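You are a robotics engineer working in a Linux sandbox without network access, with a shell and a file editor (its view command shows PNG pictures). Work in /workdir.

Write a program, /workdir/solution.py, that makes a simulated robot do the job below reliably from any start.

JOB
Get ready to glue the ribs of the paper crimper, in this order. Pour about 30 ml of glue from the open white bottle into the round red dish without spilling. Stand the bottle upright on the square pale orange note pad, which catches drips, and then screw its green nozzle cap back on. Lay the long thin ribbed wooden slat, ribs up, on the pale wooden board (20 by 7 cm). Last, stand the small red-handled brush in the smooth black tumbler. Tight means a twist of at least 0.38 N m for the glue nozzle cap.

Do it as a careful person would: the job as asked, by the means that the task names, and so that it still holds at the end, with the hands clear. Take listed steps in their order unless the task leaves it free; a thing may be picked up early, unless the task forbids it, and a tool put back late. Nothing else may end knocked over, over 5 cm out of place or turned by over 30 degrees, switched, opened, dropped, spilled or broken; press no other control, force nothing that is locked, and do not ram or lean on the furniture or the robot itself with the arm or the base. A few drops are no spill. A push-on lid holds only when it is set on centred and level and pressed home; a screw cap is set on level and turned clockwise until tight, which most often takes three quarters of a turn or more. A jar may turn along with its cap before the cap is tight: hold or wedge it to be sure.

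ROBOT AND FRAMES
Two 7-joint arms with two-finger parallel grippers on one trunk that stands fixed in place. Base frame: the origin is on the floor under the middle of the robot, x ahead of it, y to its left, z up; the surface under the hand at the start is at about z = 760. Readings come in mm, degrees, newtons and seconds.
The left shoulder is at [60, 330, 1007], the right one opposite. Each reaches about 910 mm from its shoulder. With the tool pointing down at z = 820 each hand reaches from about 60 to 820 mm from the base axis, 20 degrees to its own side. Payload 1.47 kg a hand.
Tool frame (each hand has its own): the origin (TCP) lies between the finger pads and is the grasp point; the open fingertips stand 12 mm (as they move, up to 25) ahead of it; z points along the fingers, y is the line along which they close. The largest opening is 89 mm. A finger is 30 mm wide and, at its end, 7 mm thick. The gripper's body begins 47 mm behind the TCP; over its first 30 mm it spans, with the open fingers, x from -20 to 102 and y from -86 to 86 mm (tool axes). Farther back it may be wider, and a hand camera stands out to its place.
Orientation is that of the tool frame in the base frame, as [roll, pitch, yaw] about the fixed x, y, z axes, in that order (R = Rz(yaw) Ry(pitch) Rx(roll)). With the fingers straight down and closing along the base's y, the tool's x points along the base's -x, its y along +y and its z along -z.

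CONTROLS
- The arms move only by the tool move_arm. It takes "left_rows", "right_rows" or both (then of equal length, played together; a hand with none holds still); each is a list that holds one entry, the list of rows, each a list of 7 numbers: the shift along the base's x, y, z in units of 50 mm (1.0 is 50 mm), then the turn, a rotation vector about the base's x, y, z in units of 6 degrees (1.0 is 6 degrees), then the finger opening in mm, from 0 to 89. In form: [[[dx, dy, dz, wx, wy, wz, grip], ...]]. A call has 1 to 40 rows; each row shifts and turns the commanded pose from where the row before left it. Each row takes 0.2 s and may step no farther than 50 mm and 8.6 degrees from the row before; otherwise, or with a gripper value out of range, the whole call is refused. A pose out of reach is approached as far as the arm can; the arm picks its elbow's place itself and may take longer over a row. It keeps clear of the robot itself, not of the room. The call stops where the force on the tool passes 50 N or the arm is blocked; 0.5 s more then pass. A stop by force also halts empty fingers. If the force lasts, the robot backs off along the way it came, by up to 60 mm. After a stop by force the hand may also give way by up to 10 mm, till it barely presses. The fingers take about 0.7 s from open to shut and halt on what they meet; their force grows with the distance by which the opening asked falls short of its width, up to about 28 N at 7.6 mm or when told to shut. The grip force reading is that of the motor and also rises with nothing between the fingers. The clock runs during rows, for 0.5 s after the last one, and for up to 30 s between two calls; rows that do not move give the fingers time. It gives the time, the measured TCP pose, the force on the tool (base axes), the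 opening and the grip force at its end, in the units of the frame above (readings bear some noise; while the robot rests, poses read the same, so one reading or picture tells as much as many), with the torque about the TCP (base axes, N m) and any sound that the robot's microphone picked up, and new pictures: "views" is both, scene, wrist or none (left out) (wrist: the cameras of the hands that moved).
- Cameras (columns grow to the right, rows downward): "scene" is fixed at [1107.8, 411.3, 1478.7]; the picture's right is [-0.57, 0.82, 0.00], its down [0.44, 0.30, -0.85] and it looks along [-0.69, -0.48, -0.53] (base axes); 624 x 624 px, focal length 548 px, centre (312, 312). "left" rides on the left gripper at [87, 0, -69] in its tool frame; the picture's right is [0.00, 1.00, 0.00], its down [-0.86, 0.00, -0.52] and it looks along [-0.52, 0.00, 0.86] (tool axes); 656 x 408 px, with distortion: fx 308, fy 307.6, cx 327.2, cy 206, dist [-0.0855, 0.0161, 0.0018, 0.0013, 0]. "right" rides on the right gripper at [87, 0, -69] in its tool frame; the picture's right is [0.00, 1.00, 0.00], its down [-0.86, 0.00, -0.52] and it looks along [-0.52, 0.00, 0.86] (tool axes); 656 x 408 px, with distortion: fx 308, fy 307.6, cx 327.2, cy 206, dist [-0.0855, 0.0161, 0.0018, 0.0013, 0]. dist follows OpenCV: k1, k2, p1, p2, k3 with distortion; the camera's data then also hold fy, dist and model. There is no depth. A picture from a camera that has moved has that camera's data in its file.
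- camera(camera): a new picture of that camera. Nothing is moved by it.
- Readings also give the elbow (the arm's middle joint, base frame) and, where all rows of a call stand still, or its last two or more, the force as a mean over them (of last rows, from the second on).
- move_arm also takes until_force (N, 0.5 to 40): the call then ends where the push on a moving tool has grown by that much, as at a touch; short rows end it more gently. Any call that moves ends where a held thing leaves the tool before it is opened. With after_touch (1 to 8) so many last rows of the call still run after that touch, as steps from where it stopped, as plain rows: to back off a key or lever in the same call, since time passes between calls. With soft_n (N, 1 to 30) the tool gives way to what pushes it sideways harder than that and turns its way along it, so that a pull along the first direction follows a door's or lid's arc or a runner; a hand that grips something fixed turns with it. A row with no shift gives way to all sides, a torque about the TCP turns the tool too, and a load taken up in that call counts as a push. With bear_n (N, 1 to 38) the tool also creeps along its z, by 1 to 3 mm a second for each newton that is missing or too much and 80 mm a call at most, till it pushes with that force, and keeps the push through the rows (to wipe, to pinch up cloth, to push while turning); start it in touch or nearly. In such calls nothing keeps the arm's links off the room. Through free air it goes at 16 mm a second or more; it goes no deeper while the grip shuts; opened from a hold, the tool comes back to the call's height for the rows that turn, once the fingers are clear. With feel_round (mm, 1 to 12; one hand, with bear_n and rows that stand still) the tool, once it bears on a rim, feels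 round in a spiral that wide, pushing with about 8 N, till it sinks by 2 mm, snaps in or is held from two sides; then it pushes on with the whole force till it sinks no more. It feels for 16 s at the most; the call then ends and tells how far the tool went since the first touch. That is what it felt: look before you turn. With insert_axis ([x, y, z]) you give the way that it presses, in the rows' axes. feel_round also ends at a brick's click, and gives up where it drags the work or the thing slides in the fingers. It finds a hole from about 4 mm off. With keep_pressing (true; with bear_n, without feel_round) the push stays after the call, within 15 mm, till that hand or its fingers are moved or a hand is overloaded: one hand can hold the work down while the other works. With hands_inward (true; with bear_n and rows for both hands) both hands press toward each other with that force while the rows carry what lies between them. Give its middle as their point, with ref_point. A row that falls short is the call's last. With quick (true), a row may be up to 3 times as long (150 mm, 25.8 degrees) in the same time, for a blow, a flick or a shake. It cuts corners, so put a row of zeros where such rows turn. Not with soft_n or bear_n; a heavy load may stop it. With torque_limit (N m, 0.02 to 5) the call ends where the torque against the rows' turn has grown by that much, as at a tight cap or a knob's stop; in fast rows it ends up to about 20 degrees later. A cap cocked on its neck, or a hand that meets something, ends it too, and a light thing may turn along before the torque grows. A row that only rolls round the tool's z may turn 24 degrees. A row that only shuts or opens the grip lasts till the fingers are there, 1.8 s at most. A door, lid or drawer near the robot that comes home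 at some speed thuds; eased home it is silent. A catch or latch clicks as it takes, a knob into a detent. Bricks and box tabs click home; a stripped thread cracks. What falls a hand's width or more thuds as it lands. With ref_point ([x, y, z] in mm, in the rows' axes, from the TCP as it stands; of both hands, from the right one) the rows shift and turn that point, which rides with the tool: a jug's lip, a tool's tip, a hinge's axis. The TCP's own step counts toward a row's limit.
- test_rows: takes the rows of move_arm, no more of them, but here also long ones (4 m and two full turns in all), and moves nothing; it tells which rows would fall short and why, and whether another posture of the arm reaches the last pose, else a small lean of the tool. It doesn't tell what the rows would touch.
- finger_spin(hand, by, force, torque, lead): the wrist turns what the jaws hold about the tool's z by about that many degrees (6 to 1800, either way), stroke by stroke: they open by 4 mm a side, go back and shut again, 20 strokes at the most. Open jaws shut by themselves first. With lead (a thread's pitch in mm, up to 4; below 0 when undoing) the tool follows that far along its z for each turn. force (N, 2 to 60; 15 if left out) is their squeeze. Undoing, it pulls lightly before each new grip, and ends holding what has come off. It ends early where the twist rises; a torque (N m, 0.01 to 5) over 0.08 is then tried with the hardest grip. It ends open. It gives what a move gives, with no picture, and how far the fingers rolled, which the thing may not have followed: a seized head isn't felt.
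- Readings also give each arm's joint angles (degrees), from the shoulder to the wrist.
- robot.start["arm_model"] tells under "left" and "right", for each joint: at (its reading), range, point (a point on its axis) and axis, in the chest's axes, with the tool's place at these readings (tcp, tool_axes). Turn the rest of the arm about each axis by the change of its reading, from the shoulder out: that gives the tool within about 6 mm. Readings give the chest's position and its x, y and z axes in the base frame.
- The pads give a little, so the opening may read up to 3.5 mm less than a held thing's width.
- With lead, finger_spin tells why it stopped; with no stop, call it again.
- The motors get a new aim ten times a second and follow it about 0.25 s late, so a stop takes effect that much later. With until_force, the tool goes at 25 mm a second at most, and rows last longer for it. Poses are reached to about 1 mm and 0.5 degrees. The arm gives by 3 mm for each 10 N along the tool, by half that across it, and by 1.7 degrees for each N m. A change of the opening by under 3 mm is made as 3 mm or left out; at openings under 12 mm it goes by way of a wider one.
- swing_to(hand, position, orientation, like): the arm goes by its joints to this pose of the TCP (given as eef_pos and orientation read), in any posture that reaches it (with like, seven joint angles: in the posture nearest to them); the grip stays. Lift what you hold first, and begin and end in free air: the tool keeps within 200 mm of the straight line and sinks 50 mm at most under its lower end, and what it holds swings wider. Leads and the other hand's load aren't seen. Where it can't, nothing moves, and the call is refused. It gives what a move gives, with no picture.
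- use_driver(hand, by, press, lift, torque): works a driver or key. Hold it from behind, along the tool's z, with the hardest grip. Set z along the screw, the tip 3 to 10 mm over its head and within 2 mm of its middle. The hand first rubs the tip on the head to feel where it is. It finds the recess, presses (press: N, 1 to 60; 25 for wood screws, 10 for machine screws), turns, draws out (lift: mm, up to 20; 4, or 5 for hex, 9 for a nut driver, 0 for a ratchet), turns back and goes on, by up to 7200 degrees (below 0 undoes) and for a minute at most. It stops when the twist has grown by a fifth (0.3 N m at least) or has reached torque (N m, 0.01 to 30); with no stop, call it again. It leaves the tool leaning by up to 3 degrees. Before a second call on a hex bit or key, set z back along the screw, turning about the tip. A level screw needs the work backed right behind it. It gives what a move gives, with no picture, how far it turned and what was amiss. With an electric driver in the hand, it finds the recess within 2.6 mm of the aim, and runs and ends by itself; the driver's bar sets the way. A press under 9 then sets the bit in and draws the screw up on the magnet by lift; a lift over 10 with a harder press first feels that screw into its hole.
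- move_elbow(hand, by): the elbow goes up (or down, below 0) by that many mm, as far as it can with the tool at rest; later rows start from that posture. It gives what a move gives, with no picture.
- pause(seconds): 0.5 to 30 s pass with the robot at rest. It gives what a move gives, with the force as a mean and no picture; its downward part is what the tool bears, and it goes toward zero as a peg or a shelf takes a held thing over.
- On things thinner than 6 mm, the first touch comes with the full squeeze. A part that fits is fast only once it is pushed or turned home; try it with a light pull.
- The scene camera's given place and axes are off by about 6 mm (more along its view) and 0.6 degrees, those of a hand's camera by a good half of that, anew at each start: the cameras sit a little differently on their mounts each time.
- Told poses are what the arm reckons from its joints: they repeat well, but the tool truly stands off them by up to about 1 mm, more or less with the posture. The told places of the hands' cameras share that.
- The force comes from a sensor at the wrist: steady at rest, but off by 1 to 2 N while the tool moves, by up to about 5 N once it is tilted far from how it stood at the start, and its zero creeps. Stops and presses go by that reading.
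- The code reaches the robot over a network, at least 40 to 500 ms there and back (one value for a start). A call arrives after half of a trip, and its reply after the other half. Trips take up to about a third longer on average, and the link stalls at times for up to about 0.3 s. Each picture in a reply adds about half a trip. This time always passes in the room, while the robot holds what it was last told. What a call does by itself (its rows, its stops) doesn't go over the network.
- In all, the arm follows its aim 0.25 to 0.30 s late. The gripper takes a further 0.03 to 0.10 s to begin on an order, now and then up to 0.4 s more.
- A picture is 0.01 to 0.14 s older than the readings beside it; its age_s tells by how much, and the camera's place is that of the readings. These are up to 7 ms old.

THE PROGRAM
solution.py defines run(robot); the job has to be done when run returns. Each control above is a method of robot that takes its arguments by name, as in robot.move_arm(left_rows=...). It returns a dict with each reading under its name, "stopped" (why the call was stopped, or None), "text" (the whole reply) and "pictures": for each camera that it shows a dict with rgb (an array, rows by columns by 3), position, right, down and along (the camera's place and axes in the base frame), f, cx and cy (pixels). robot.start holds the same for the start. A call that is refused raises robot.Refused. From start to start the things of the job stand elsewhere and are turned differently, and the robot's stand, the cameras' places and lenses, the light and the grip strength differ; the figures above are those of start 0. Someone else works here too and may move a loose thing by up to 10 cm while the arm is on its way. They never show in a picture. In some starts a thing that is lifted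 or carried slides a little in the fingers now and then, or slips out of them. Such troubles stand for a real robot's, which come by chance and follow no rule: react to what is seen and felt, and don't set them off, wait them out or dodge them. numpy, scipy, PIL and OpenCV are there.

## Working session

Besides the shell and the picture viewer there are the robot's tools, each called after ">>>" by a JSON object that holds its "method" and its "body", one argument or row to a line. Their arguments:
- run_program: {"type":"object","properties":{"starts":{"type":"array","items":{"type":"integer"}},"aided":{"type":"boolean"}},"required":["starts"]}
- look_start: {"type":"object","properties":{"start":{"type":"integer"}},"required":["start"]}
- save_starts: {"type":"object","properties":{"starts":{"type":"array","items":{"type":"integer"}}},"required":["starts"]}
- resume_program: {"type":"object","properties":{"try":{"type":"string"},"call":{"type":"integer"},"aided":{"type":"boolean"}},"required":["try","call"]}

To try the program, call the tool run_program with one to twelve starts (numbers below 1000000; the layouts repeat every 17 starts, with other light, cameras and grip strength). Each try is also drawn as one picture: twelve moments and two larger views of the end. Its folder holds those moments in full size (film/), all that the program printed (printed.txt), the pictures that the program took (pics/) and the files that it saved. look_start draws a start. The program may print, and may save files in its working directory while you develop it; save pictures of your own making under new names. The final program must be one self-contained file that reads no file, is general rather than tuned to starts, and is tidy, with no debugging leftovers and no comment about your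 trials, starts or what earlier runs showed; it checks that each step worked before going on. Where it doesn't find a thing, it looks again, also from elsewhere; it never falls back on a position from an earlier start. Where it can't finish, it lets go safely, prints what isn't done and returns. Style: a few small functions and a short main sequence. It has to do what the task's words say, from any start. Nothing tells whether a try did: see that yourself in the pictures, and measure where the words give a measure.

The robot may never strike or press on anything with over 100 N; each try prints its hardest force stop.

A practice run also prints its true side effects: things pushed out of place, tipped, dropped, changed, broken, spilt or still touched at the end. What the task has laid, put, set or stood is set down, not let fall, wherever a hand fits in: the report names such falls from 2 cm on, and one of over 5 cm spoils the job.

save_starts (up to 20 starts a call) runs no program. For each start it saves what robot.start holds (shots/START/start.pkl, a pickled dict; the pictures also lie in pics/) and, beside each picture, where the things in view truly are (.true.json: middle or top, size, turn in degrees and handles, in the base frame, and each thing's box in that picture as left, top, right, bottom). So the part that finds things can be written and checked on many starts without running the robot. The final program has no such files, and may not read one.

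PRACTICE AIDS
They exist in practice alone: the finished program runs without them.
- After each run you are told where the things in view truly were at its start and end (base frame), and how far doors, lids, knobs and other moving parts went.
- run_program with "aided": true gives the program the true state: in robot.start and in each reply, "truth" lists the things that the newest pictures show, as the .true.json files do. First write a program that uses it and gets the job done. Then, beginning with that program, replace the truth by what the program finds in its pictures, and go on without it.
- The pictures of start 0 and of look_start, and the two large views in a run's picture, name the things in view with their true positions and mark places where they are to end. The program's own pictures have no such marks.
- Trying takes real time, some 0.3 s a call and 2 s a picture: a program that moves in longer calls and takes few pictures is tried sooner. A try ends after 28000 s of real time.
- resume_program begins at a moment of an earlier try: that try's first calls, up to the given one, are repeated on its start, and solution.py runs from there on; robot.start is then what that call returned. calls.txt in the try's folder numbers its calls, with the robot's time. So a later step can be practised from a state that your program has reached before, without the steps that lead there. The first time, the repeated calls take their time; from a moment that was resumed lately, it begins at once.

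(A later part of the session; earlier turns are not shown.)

View /workdir/my/m2.png

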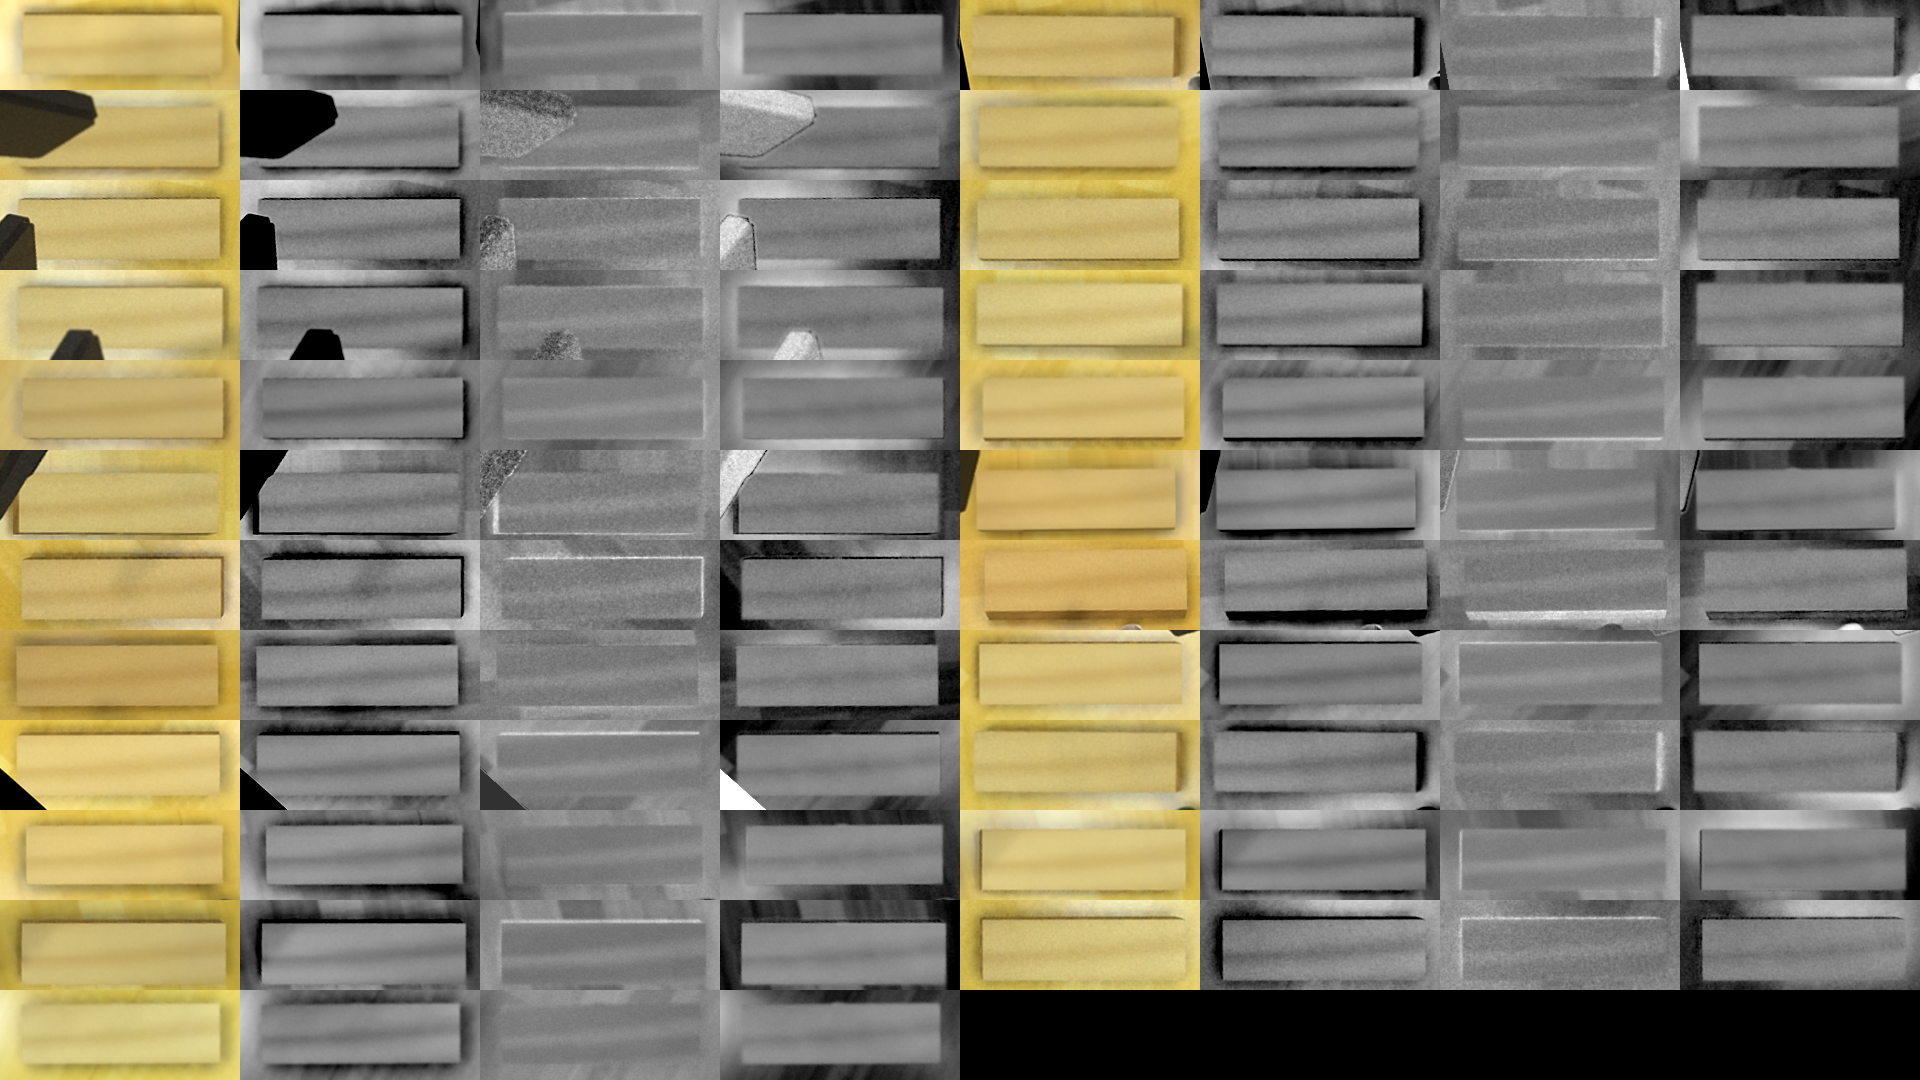

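View /workdir/my/m.png

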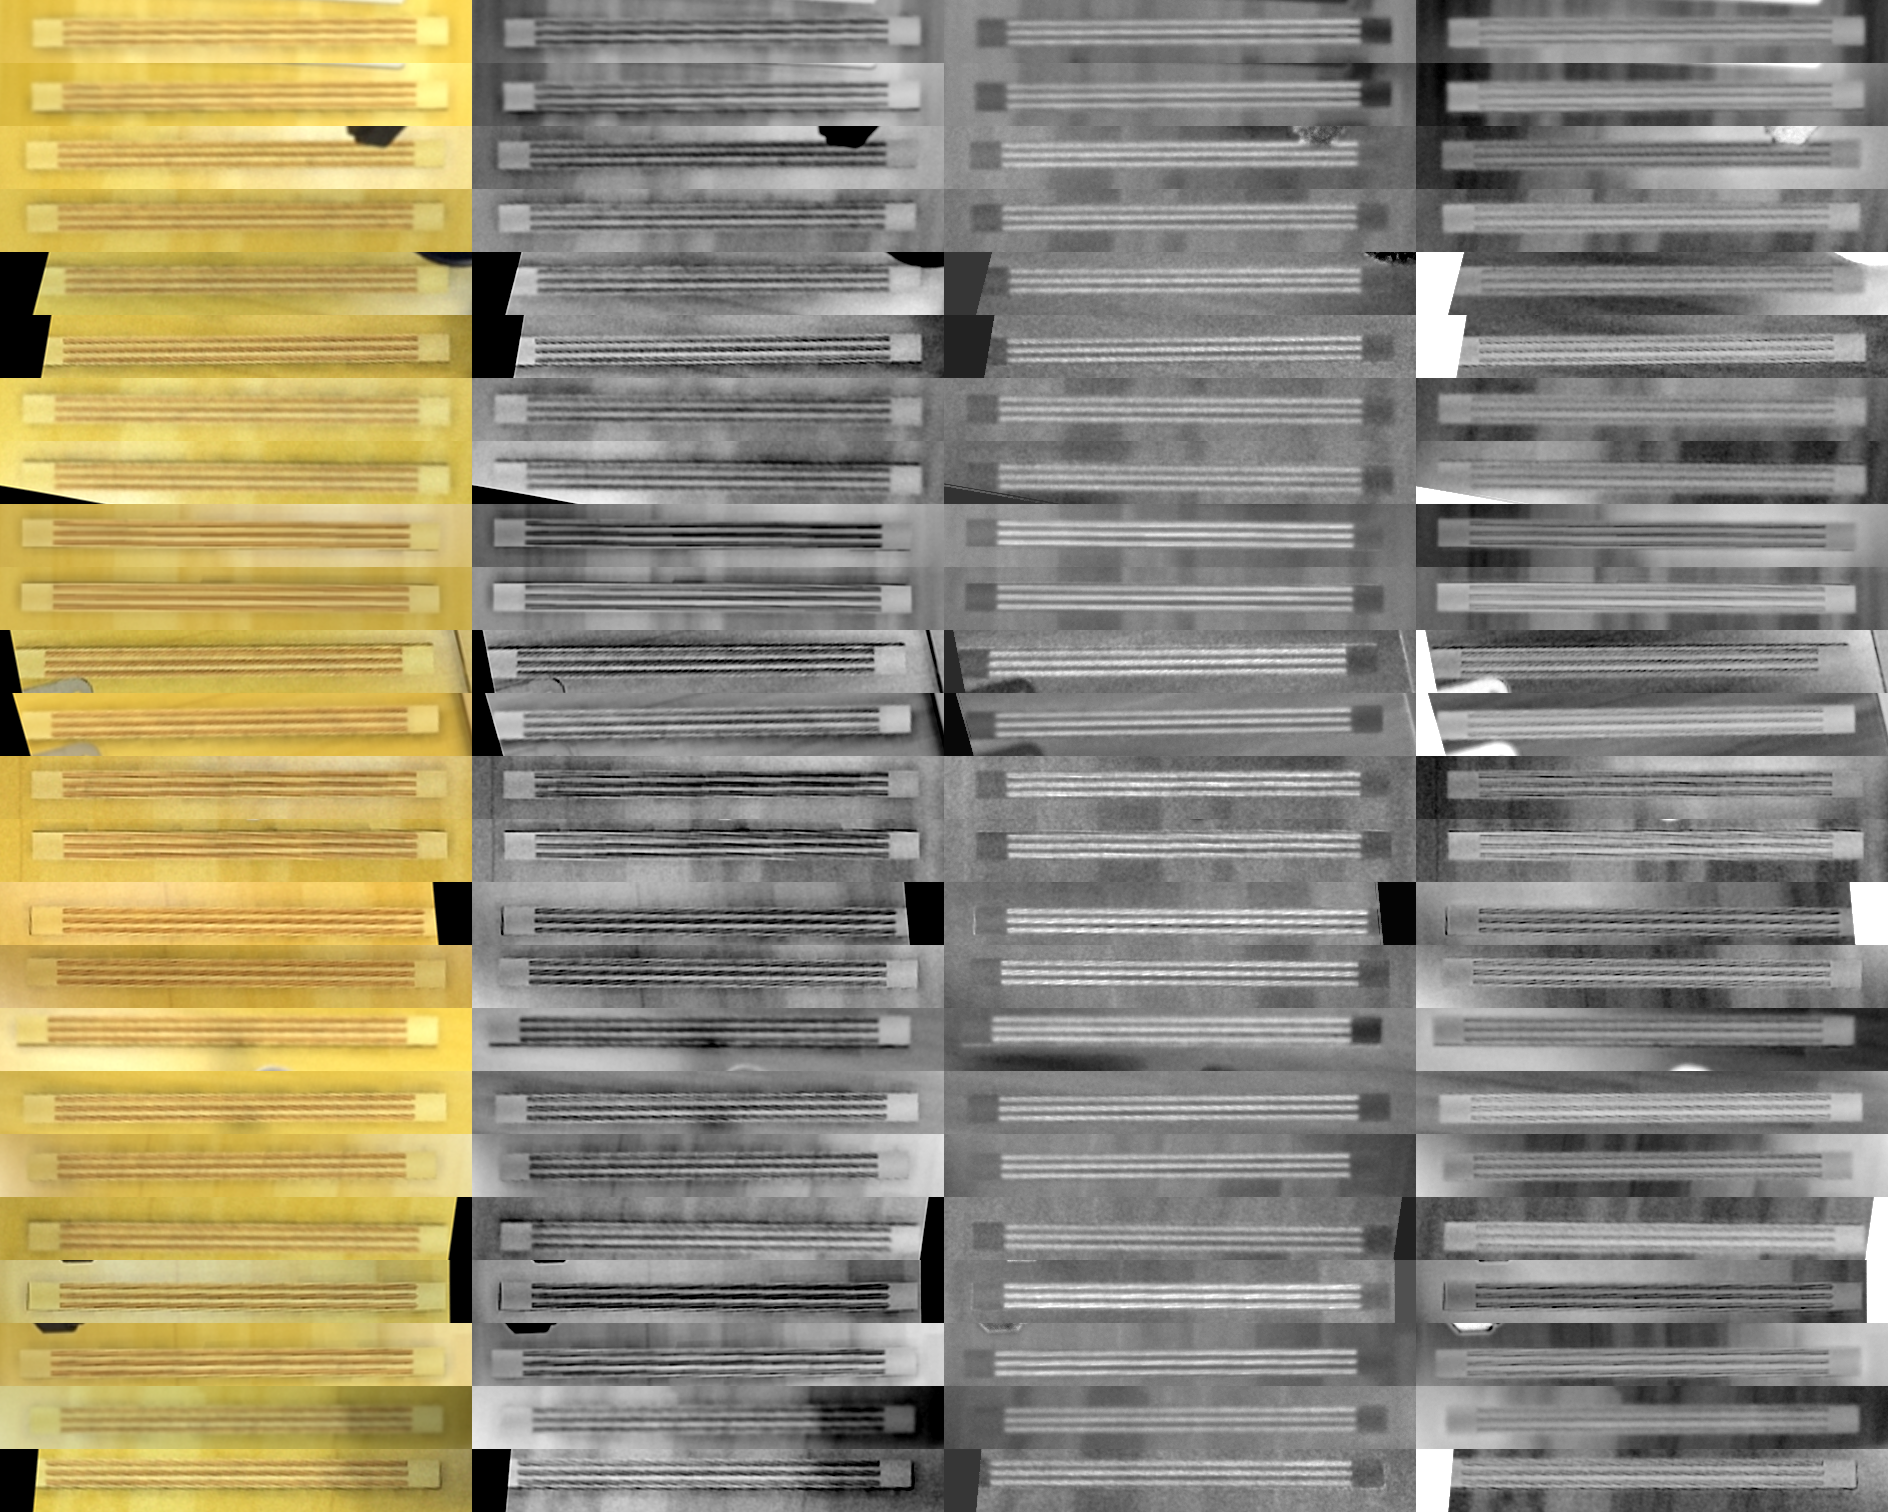

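```bash
cd /workdir && cat build.sh && wc -l src/*.py dev/*.py && cat src/a_geometry.py src/b_planner.py
```

```text
#!/bin/bash
cd /workdir/src; cat $(for p in "$@"; do echo $p.py; done) > ../solution.py; python -m py_compile ../solution.py && wc -l ../solution.py
   70 src/a_geometry.py
  173 src/b_planner.py
   91 src/c_bot.py
   21 src/dev_log.py
  102 src/routes.py
   80 src/x1.py
   16 src/x2.py
   49 dev/base.py
   27 dev/cam.py
   26 dev/e1.py
   37 dev/e2.py
   40 dev/e3.py
   45 dev/e4.py
   19 dev/f1.py
   20 dev/f2.py
   14 dev/fake.py
   24 dev/kin.py
   12 dev/lg.py
   14 dev/mont.py
   11 dev/p1.py
   34 dev/p2.py
   14 dev/p3.py
   18 dev/t1.py
   22 dev/t2.py
   29 dev/t3.py
 1008 total
"""Gets ready to glue the crimper's ribs: pours glue, caps the bottle, lays out the slat, stands up the brush.

Lengths are in mm and angles in degrees. A pose is a pair (position, rotation matrix) in the base frame.
"""
from collections import namedtuple

import cv2
import numpy as np
from scipy import ndimage, optimize
from scipy.spatial.transform import Rotation

TABLE = 760.0
UP = np.array([0.0, 0.0, 1.0])
HANDS = ("left", "right")
OPEN = 89.0
HOVER = TABLE + 250
RANDOM = np.random.default_rng(0)


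class Trouble(Exception):
    """A step did not go as planned and has to be begun again."""


# ---------------------------------------------------------------- geometry

def column(value):
    return np.asarray(value, float)[..., None]


def level(heading):
    """The horizontal unit vector with this heading."""
    angle = np.radians(heading)
    return np.stack([np.cos(angle), np.sin(angle), 0 * angle], -1)


def bearing(vector):
    return np.degrees(np.arctan2(vector[..., 1], vector[..., 0]))


def wrap(angle, period=360):
    return (angle + period / 2) % period - period / 2


def at_height(point, z):
    return point * [1, 1, 0] + column(z) * UP


def attitude(heading, pitch):
    """Tool axes that point along heading, pitched down, and close horizontally; the camera is above or ahead."""
    ahead, angle = level(heading), column(np.radians(pitch))
    z = np.cos(angle) * ahead - np.sin(angle) * UP
    x = np.sin(angle) * ahead + np.cos(angle) * UP
    return np.stack([x, np.cross(z, x), z], -1)


def turned(axes, vector):
    return np.einsum("...ij,...j->...i", axes, vector)


def turn_between(first, second):
    return Rotation.from_matrix(second @ np.swapaxes(first, -1, -2)).as_rotvec(degrees=True)


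def turn_matrix(vector):
    return Rotation.from_rotvec(vector, degrees=True).as_matrix()


def length(vector):
    return np.linalg.norm(vector, axis=-1)


# ---------------------------------------------------------------- arm model and planning

FINGER_BALLS = [(0, 4, 8, 14), (0, 6, -16, 15)]
LINK_BALLS = [(0, 22, -45, 15), (0, 26, -70, 16)]
BODY_BALLS = [(0, 27, -68, 24), (0, -27, -68, 24), (0, 18, -105, 35), (0, -18, -105, 35), (0, 0, -145, 48),
              (-38, 0, -90, 20), (-38, 0, -108, 20), (93, 0, -79, 21), (0, 0, -190, 43), (0, 0, -228, 42),
              (0, 0, -265, 42)]
FINGERS = 2 * len(FINGER_BALLS)
TRUNK = [(-50, 0, 50, 2000), (60, 330, 70, 1000), (60, -330, 70, 1000)]
STRETCH = 647

Plan = namedtuple("Plan", "cost hand choice joints last")


def tool_balls(opening):
    """Spheres (x, y, z, radius) that cover the gripper, in the tool frame; the fingers come first."""
    jaws = [(x, side * (y + opening / 2), z, r) for x, y, z, r in FINGER_BALLS + LINK_BALLS for side in (1, -1)]
    return np.array(jaws + BODY_BALLS)


class Arm:
    """The kinematics of one arm, for many sets of joint angles at once."""

    def __init__(self, start, hand):
        model, chest = start["arm_model"][hand], np.array(start["chest position"])
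        self.sign = 1 if hand == "left" else -1
        self.zero, self.limits = np.array(model["at"]), np.array(model["range"])
        self.points, self.axes = np.array(model["point"]) + chest, np.array(model["axis"])
        self.tcp, self.tool = np.array(model["tcp"]) + chest, np.array(model["tool_axes"]).T

    def forward(self, joints):
        """The tool's position and axes, and a point and the direction of each joint's axis."""
        turn, shift, points, axes = np.tile(np.eye(3), (len(joints), 1, 1)), 0, [], []
        for angle, point, axis in zip((joints - self.zero).T, self.points, self.axes):
            points.append(turn @ point + shift)
            axes.append(turn @ axis)
            turn = turn @ turn_matrix(column(angle) * axis / length(axis))
            shift = points[-1] - turn @ point
        return turn @ self.tcp + shift, turn @ self.tool, np.stack(points, 1), np.stack(axes, 1)

    def follow(self, joints, position, axes, steps):
        """Moves the joints to a pose with the least motion, as the robot does; gives them and the miss."""
        for _ in range(steps):
            tcp, tool, points, hinges = self.forward(joints)
            miss = np.hstack([position - tcp, 150 * np.cross(tool, axes, axis=1).sum(2)])
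            rates = np.concatenate([np.cross(hinges, tcp[:, None] - points), 300 * hinges], 2)
            pull = np.linalg.solve(rates.transpose(0, 2, 1) @ rates + 20 * np.eye(6), miss[..., None])
            step = np.degrees(rates @ pull)[..., 0]
            joints = joints + step / np.maximum(1, abs(step).max(1, keepdims=True) / 40)
        return joints, length(miss) + 1000 * (np.einsum("nij,nij->n", tool, axes) < 2)

    def hull(self, joints, opening):
        """Centres and radii of spheres that cover the gripper and the arm, and the stretch of the arm."""
        tcp, tool, points, hinges = self.forward(joints)
        shoulder, elbow, wrist = points[:, 1], points[:, 3], points[:, 5]
        upper, knee, fore, side = (self.sign * hinges[:, i] for i in (2, 3, 4, 5))
        links = [(wrist, 48), (wrist + 65 * side, 46), (wrist + 65 * side + 60 * fore, 42),
                 (wrist + 40 * side + 120 * fore, 45), (wrist + 180 * fore, 46), (wrist + 240 * fore, 48),
                 (wrist + 300 * fore, 52), (elbow, 55), (elbow + 65 * knee, 50), (shoulder - 200 * upper, 58),
                 (shoulder - 120 * upper, 62)]
        balls = tool_balls(opening)
        centres = np.concatenate([tcp[:, None] + balls[:, :3] @ tool.transpose(0, 2, 1),
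                                  np.stack([centre for centre, _ in links], 1)], 1)
        return centres, np.r_[balls[:, 3], [radius for _, radius in links]], length(wrist - shoulder)


def post_gap(centres, posts):
    """The distance of points from upright cylinders (x, y, radius, top)."""
    gap = np.full(centres.shape[:-1], 999.0)
    for x, y, radius, top in posts:
        out, over = np.hypot(centres[..., 0] - x, centres[..., 1] - y) - radius, centres[..., 2] - top
        gap = np.minimum(gap, np.hypot(out.clip(0), over.clip(0)) + np.maximum(out, over).clip(None, 0))
    return gap


def ball_gap(centres, radii, others, other_radii):
    squares = (centres ** 2).sum(-1)[..., None] + (others ** 2).sum(-1)[..., None, :]
    apart = np.sqrt((squares - 2 * centres @ np.swapaxes(others, -1, -2)).clip(0))
    return (apart - radii[:, None] - other_radii).min((-1, -2))


def lack(margin, wanted):
    """A cost that is 0 with the wanted margin and 1 with none."""
    return (1 - margin / wanted).clip(0) ** 2


class Planner:
    """Searches for the posture and the free choices with which an arm can follow a route and keep clear."""

    def __init__(self, bot, hand, opening=OPEN, handled=None, into=None):
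        self.arm, self.now, self.opening, self.clutter = bot.arms[hand], bot.joints(hand), opening, bot.clutter
        other = other_hand(hand)
        self.other = bot.arms[other].hull(bot.joints(other)[None], bot.reading[other + "_width"])[:2]
        self.posts = bot.posts(name for name in POSTS if name not in (handled, into))
        self.touched = bot.posts([into])

    def strain(self, joints, load=None):
        """How badly postures lack room: 0 is ample, from 10 on something touches."""
        centres, radii, stretch = self.arm.hull(joints, self.opening)
        body, body_radii, tool = centres[:, FINGERS:], radii[FINGERS:], slice(0, len(radii) - 11)
        solid = (post_gap(centres, self.posts) - radii).min(1)
        solid = np.minimum(solid, (post_gap(centres[:, :-4], TRUNK) - radii[:-4]).min(1) - 10)
        solid = np.minimum(solid, (body[..., 2] - body_radii).min(1) - TABLE)
        solid = np.minimum(solid, ball_gap(centres[:, tool], radii[tool], centres[:, -6:], radii[-6:]))
        near = np.minimum((post_gap(body, self.touched) - body_radii).min(1) + 8, ball_gap(centres, radii, *self.other))
        loose = (self.clutter(centres) - radii).min(1)
        if load is not None:
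            solid = np.minimum(solid, (post_gap(load[..., :3], self.posts) - load[..., 3]).min(1))
            loose = np.minimum(loose, (self.clutter(load[..., :3]) - load[..., 3]).min(1))
        spare = np.minimum(joints - self.arm.limits[:, 0], self.arm.limits[:, 1] - joints).min(1)
        return (10 * (lack(solid, 30) + lack(near, 15) + lack(spare - 3, 15) + lack(STRETCH - stretch, 25))
                + np.minimum(4 * lack(loose, 25), 8 - loose.clip(None, 0) / 50))

    def play(self, route, choice, joints, swing):
        """The cost of each choice, with the joints at the route's first and last pose."""
        count, load = len(joints), route(**choice).get("load")
        poses = [(np.broadcast_to(p, (count, 3)), np.broadcast_to(r, (count, 3, 3))) for p, r in route(**choice)["poses"]]
        cost = np.zeros(count)
        if swing:
            joints, miss = self.arm.follow(joints, *poses[0], 22)
            joints = wrap(joints - self.arm.limits.mean(1)) + self.arm.limits.mean(1)
            cost = np.where(miss < 1, self.strain(joints), 99)
            for share in np.linspace(0.15, 0.85, 6):
                alive = cost < 10
                between = self.now + share * (joints[alive] - self.now)
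                cost[alive] = np.maximum(cost[alive], self.strain(between).clip(0, 20) / 4)
        else:
            poses.insert(0, self.arm.forward(joints)[:2])
        first = joints.copy()
        for leg, ((p0, r0), (p1, r1)) in enumerate(zip(poses, poses[1:]), swing):
            shift, turn = p1 - p0, turn_between(r0, r1)
            steps = int(max(length(shift).max() / 70, length(turn).max() / 15)) + 1
            for share in np.arange(1, steps + 1) / steps:
                i = np.flatnonzero(cost < 10)
                if len(i):
                    position, axes = p0[i] + share * shift[i], turn_matrix(share * turn[i]) @ r0[i]
                    after, miss = self.arm.follow(joints[i], position, axes, 3)
                    balls = None
                    if load is not None and leg in load[0]:
                        balls = np.broadcast_to(load[1], (count,) + load[1].shape[-2:])[i].copy()
                        balls[..., :3] = position[:, None] + balls[..., :3] @ axes.transpose(0, 2, 1)
                    haste = abs(after - joints[i]).max(1) / (8 + length(shift[i]) / steps / 5 + length(turn[i]) / steps)
                    cost[i] = np.maximum(cost[i], self.strain(after, balls) + (miss / 2) ** 2 + 3 * (haste - 1).clip(0) ** 2)
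                    joints[i] = after
        effort = abs(first - self.now).sum(1) / 1000 + route(**choice).get("dislike", 0)
        return np.where(cost < 10, cost + effort, np.inf), first, joints

    def search(self, route, options, swing, count):
        """Tries choices at random, then varies the best of them; gives those that work, the best first."""
        choice = {name: RANDOM.choice(values, count) for name, values in options.items()}
        seeds = RANDOM.uniform(*self.arm.limits.T, (count, 7)) * [0.7, 0.5, 0.7, 1, 1, 1, 1]
        seeds[:count // 8 if swing else count] = self.now
        found = []
        for _ in range(3 if swing else 1):
            cost, first, last = self.play(route, choice, seeds, swing)
            found += [(cost[i], {name: values[i] for name, values in choice.items()}, first[i], last[i])
                      for i in np.argsort(cost)[:12] if cost[i] < np.inf]
            found.sort(key=lambda entry: entry[0])
            if found and found[0][0] < 0.6:
                break
            if found:
                count, parents = 300, [found[i] for i in RANDOM.integers(min(len(found), 12), size=300)]
                seeds = np.array([parent[2] for parent in parents]) + RANDOM.normal(0, 12, (count, 7))
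            choice = {name: RANDOM.choice(values, count) for name, values in options.items()}
            for name in choice if found else ():
                choice[name] = np.where(RANDOM.random(count) < 0.3, choice[name], [parent[1][name] for parent in parents])
        return found


def other_hand(hand):
    return HANDS[hand == "left"]
```

```bash
cd /workdir && cat src/c_bot.py src/routes.py src/dev_log.py
```

```text
# ---------------------------------------------------------------- driving the robot

Thing = namedtuple("Thing", "foot yaw")
POSTS = {"bottle": [(29, 90), (15, 158)], "cap": [(15, 46)], "dish": [(45, 46)], "tumbler": [(37, 125)]}


class Bot:
    """The robot with its newest readings and what it knows of the things on the table."""

    def __init__(self, robot):
        self.robot, self.reading = robot, dict(robot.start)
        self.arms = {hand: Arm(robot.start, hand) for hand in HANDS}
        self.grip = {hand: OPEN for hand in HANDS}
        self.things = {}
        self.clutter = lambda points: np.full(points.shape[:-1], 999.0)

    def call(self, control, **arguments):
        reply = getattr(self.robot, control)(**arguments)
        self.reading.update(reply)
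        return reply

    def pose(self, hand):
        axes = Rotation.from_euler("xyz", self.reading[hand + "_orientation"], degrees=True).as_matrix()
        return np.array(self.reading[hand + "_eef_pos"], float), axes

    def joints(self, hand):
        return np.array(self.reading[hand + "_joint angles"], float)

    def width(self, hand):
        return self.reading[hand + "_width"]

    def posts(self, names):
        return [(*self.things[name].foot[:2], radius, self.things[name].foot[2] + height)
                for name in names if name in self.things for radius, height in POSTS[name]]

    def rows(self, hand, poses, step, turn):
        rows, poses = [], [self.pose(hand)] + list(poses)
        for (p0, r0), (p1, r1) in zip(poses, poses[1:]):
            shift, spin = p1 - p0, turn_between(r0, r1)
            count = int(max(length(shift) / step, length(spin) / turn)) + 1
            rows += [[*(shift / count / 50).tolist(), *(spin / count / 6).tolist(), float(self.grip[hand])]] * count
        return rows

    def move(self, hand, *poses, step=40, turn=8, **options):
        """Moves along straight legs. Without options, not arriving is trouble."""
        rows = self.rows(hand, poses, step, turn)
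        for first in range(0, len(rows), 40):
            reply = self.call("move_arm", **{hand + "_rows": [rows[first:first + 40]]}, **options)
            if reply["stopped"]:
                break
        position, axes = self.pose(hand)
        if not options and (length(position - poses[-1][0]) > 8 or length(turn_between(axes, poses[-1][1])) > 4):
            raise Trouble(f"the {hand} hand did not arrive: {reply['stopped']}")
        return reply

    def shift(self, hand, by, **options):
        position, axes = self.pose(hand)
        return self.move(hand, (position + by, axes), **options)

    def jaws(self, hand, opening):
        self.grip[hand] = opening
        self.call("move_arm", **{hand + "_rows": [[[0, 0, 0, 0, 0, 0, float(opening)]]]})
        return self.width(hand)

    def picture(self, camera):
        return self.call("camera", camera=camera)["pictures"][camera]

    def plans(self, hands, route, options, swing=True, count=600, **how):
        """The ways to follow a route with one of these hands, the best first."""
        found = [Plan(cost, hand, choice, first, last) for hand in hands
                 for cost, choice, first, last in Planner(self, hand, **how).search(route, options, swing, count)]
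        if not found:
            raise Trouble("no way found that is in reach and clear")
        return sorted(found, key=lambda plan: plan.cost)

    def swing(self, hand, pose, joints):
        angles = Rotation.from_matrix(pose[1]).as_euler("xyz", degrees=True)
        self.call("swing_to", hand=hand, position=pose[0].tolist(), orientation=angles.tolist(), like=joints.tolist())

    def begin(self, hands, route, options, **how):
        """Swings the best hand to the beginning of a route; gives that hand and the route's poses."""
        for plan in self.plans(hands, route, options, **how)[:8]:
            poses = route(**plan.choice)["poses"]
            try:
                self.swing(plan.hand, poses[0], plan.joints)
            except self.robot.Refused:
                continue
            return plan, poses
        raise Trouble("the arm cannot swing there")


# ---------------------------------------------------------------- routes

BOTTLE_HEIGHTS, BOTTLE_REACH = [0, 72, 108, 109, 126], [29, 29, 13, 15, 11.5]
BOTTLE_TOP, BOTTLE_GRIP = 126, 56
TURNS = np.arange(-150, 151, 10)
HEADINGS = np.arange(-180, 180, 10)


def approach(position, axes, back):
    """The poses that lead from high above, and then along the fingers, to a grasp."""
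    before = position - back * axes[..., 2]
    return [(at_height(before, np.maximum(before[..., 2], HOVER)), axes), (before, axes), (position, axes)]


def balls_along(centre, direction, places, radii):
    """Spheres along a held thing, in the tool frame."""
    centres = centre[..., None, :] + column(places) * direction[..., None, :]
    return np.concatenate([centres, np.broadcast_to(column(radii), centres.shape[:-1] + (1,))], -1)


def pour_pose(dish, heading, pitch, tilt, grip=BOTTLE_GRIP):
    """The bottle's lip is over the dish's middle, as low as the dish's rim and the table allow."""
    heights = np.arange(BOTTLE_TOP + 1)
    bulge = np.interp(heights, BOTTLE_HEIGHTS, BOTTLE_REACH) - BOTTLE_REACH[-1]
    sine, cosine = np.sin(np.radians(tilt)), np.cos(np.radians(tilt))
    behind = (BOTTLE_TOP - heights) * sine - bulge * cosine + 4
    below = (BOTTLE_TOP - heights) * cosine + bulge * sine
    lip = np.max(np.clip(58 + 55 - behind, 25, 58) + below)
    ahead = level(heading)
    axis, front = cosine * UP + sine * ahead, cosine * ahead - sine * UP
    position = dish - 4 * ahead + lip * UP - (BOTTLE_TOP - grip) * axis - BOTTLE_REACH[-1] * front
    return position, attitude(heading, pitch + tilt)


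def bottle_route(bottle, dish, pad):
    def route(side, skew, pitch, to_dish, to_pad):
        heading = bottle.yaw + side + skew
        grasp, axes, high = bottle.foot + BOTTLE_GRIP * UP, attitude(heading, pitch), TABLE + 200
        pour = [pour_pose(dish.foot, heading + to_dish, pitch, tilt) for tilt in (0, 45, 75, 108)]
        over_dish = (at_height(pour[0][0], high), pour[0][1])
        leave = approach(pad.foot + (10 + BOTTLE_GRIP) * UP, attitude(heading + to_dish + to_pad, pitch), 70)[::-1]
        poses = approach(grasp, axes, 100) + [(at_height(grasp, high), axes), over_dish] + pour[1:]
        poses += [pour[1], over_dish, (at_height(leave[0][0], high), leave[0][1])] + leave
        upward = turned(np.swapaxes(axes, -1, -2), UP)
        load = balls_along(0 * upward, upward, [-30, 10, 55], [29, 29, 16])
        return {"poses": poses, "load": (range(3, 12), load),
                "dislike": (skew / 25) ** 2 + abs(pitch - 25) / 30 + (abs(to_dish) + abs(to_pad)) / 600}
    return route, {"side": [0, 180], "skew": np.arange(-40, 41, 5), "pitch": [20, 25, 30, 35], "to_dish": TURNS, "to_pad": TURNS}


def hold_route(bottle):
    def route(side, skew, pitch):
        heading = bottle.yaw + side + skew
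        grasp = bottle.foot + 45 * UP - 8 * level(heading)
        return {"poses": approach(grasp, attitude(heading, pitch), 90), "dislike": (skew / 12) ** 2 + (pitch - 12) / 10}
    return route, {"side": [0, 180], "skew": np.arange(-20, 21, 5), "pitch": [12, 15, 18, 22, 26]}


def pinch_route(point):
    def route(heading):
        return {"poses": approach(point, attitude(heading, 90), 110)}
    return route, {"heading": HEADINGS}


def screw_route(top, stroke):
    def route(heading):
        poses = approach(top + 20 * UP, attitude(heading, 90), 30)
        return {"poses": poses + [(top + 5 * UP, attitude(heading - turn, 90)) for turn in (0, stroke)]}
    return route, {"heading": HEADINGS}


def slat_route(slat, board):
    def route(side, along, lean, end, slide, high):
        heading, goal = slat.yaw + side, board.yaw + end
        grasp = slat.foot + 24 * UP + column(along) * level(heading)
        place = board.foot + 36 * UP + column(along + slide) * level(goal)
        poses = approach(grasp, attitude(heading, 90 + lean), 170)
        leave = approach(place, attitude(goal, 90 + lean), 40)[::-1]
        poses += [(at_height(grasp, TABLE + high), poses[-1][1]), (at_height(place, TABLE + high), leave[0][1])] + leave
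        lengthwise = turned(np.swapaxes(poses[2][1], -1, -2), level(heading))
        load = balls_along(22 * UP - column(along) * lengthwise, lengthwise, np.linspace(-135, 135, 10), 11)
        return {"poses": poses, "load": (range(3, 6), load),
                "dislike": (along / 60) ** 2 + (lean / 8) ** 2 + (slide / 25) ** 2 + high / 500}
    return route, {"side": [0, 180], "along": np.arange(-80, 81, 10), "lean": [0, 0, 0, -6, 6, -12, 12], "end": [0, 180],
                   "slide": [0, 0, 0, -15, 15, -30, 30], "high": [70, 120, 170, 215]}


def brush_route(brush, tumbler):
    """brush.yaw points from the handle to the bristles."""
    def route(side, lean, heading):
        grasp = brush.foot + 52 * level(brush.yaw) + 24 * UP
        axes = attitude(brush.yaw + side, 90 + np.where(side == 0, lean, -lean))
        standing = attitude(heading, lean) * np.where(column(side) == 0, [1, 1, 1], [-1, -1, 1])[..., None, :]
        place = tumbler.foot + 145 * UP - 19 * standing[..., 2]
        poses = approach(grasp, axes, 130) + [(at_height(grasp, TABLE + 290), axes), (place + 145 * UP, standing), (place, standing)]
        poses += approach(place, standing, 50)[1::-1]
        lengthwise = turned(np.swapaxes(axes, -1, -2), level(brush.yaw))
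        load = balls_along(19 * UP + 0 * lengthwise, lengthwise, np.linspace(-130, 20, 6), 10)
        return {"poses": poses, "load": (range(3, 6), load), "dislike": abs(lean - 10) / 20}
    return route, {"side": [0, 180], "lean": [0, 5, 10, 15, 20, 25], "heading": HEADINGS}


import pickle, time, traceback
NAMES={'white glue bottle':'bottle','glue nozzle cap':'cap','glue dish':'dish','sticky notes':'pad','three-rib crimper slat':'slat','scrap board':'board','glue brush':'brush','black tumbler':'tumbler'}
LOG=[]; TRUTH={}
def note(rep):
    t=rep.get('truth')
    if t:
        for x in (t['things'] if isinstance(t,dict) else t): TRUTH[NAMES.get(x['name'],x['name'])]=x
def snap(bot,cam,tag):
    rep=bot.call('camera',camera=cam); note(rep)
    p=rep['pictures'][cam]
    LOG.append(dict(tag=tag,cam=cam,pic=p,truth={k:dict(v) for k,v in TRUTH.items()},reading={k:v for k,v in bot.reading.items() if k not in('pictures','truth','text','arm_model')}))
    return p
def true_things(bot):
    for n in NAMES.values():
        if n in TRUTH:
            x=TRUTH[n]; bot.things[n]=Thing(np.array([*x['centre'][:2],x['foot_top_z'][0]]),x.get('yaw',0))
def show(tag,bot,h):
    r=bot.reading
    print(tag,h,'t',r['time'],r[h+'_eef_pos'],r[h+'_orientation'],'F',r[h+'_contact_force'],'T',r[h+'_torque'],'w',r[h+'_width'],r[h+'_grip_force'],'q',r[h+'_joint angles'],r['stopped'],[l for l in r['text'].split('\n') if not l.startswith(('left','right','time','chest'))])
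def dump(): pickle.dump(LOG,open('log.pkl','wb'))
```

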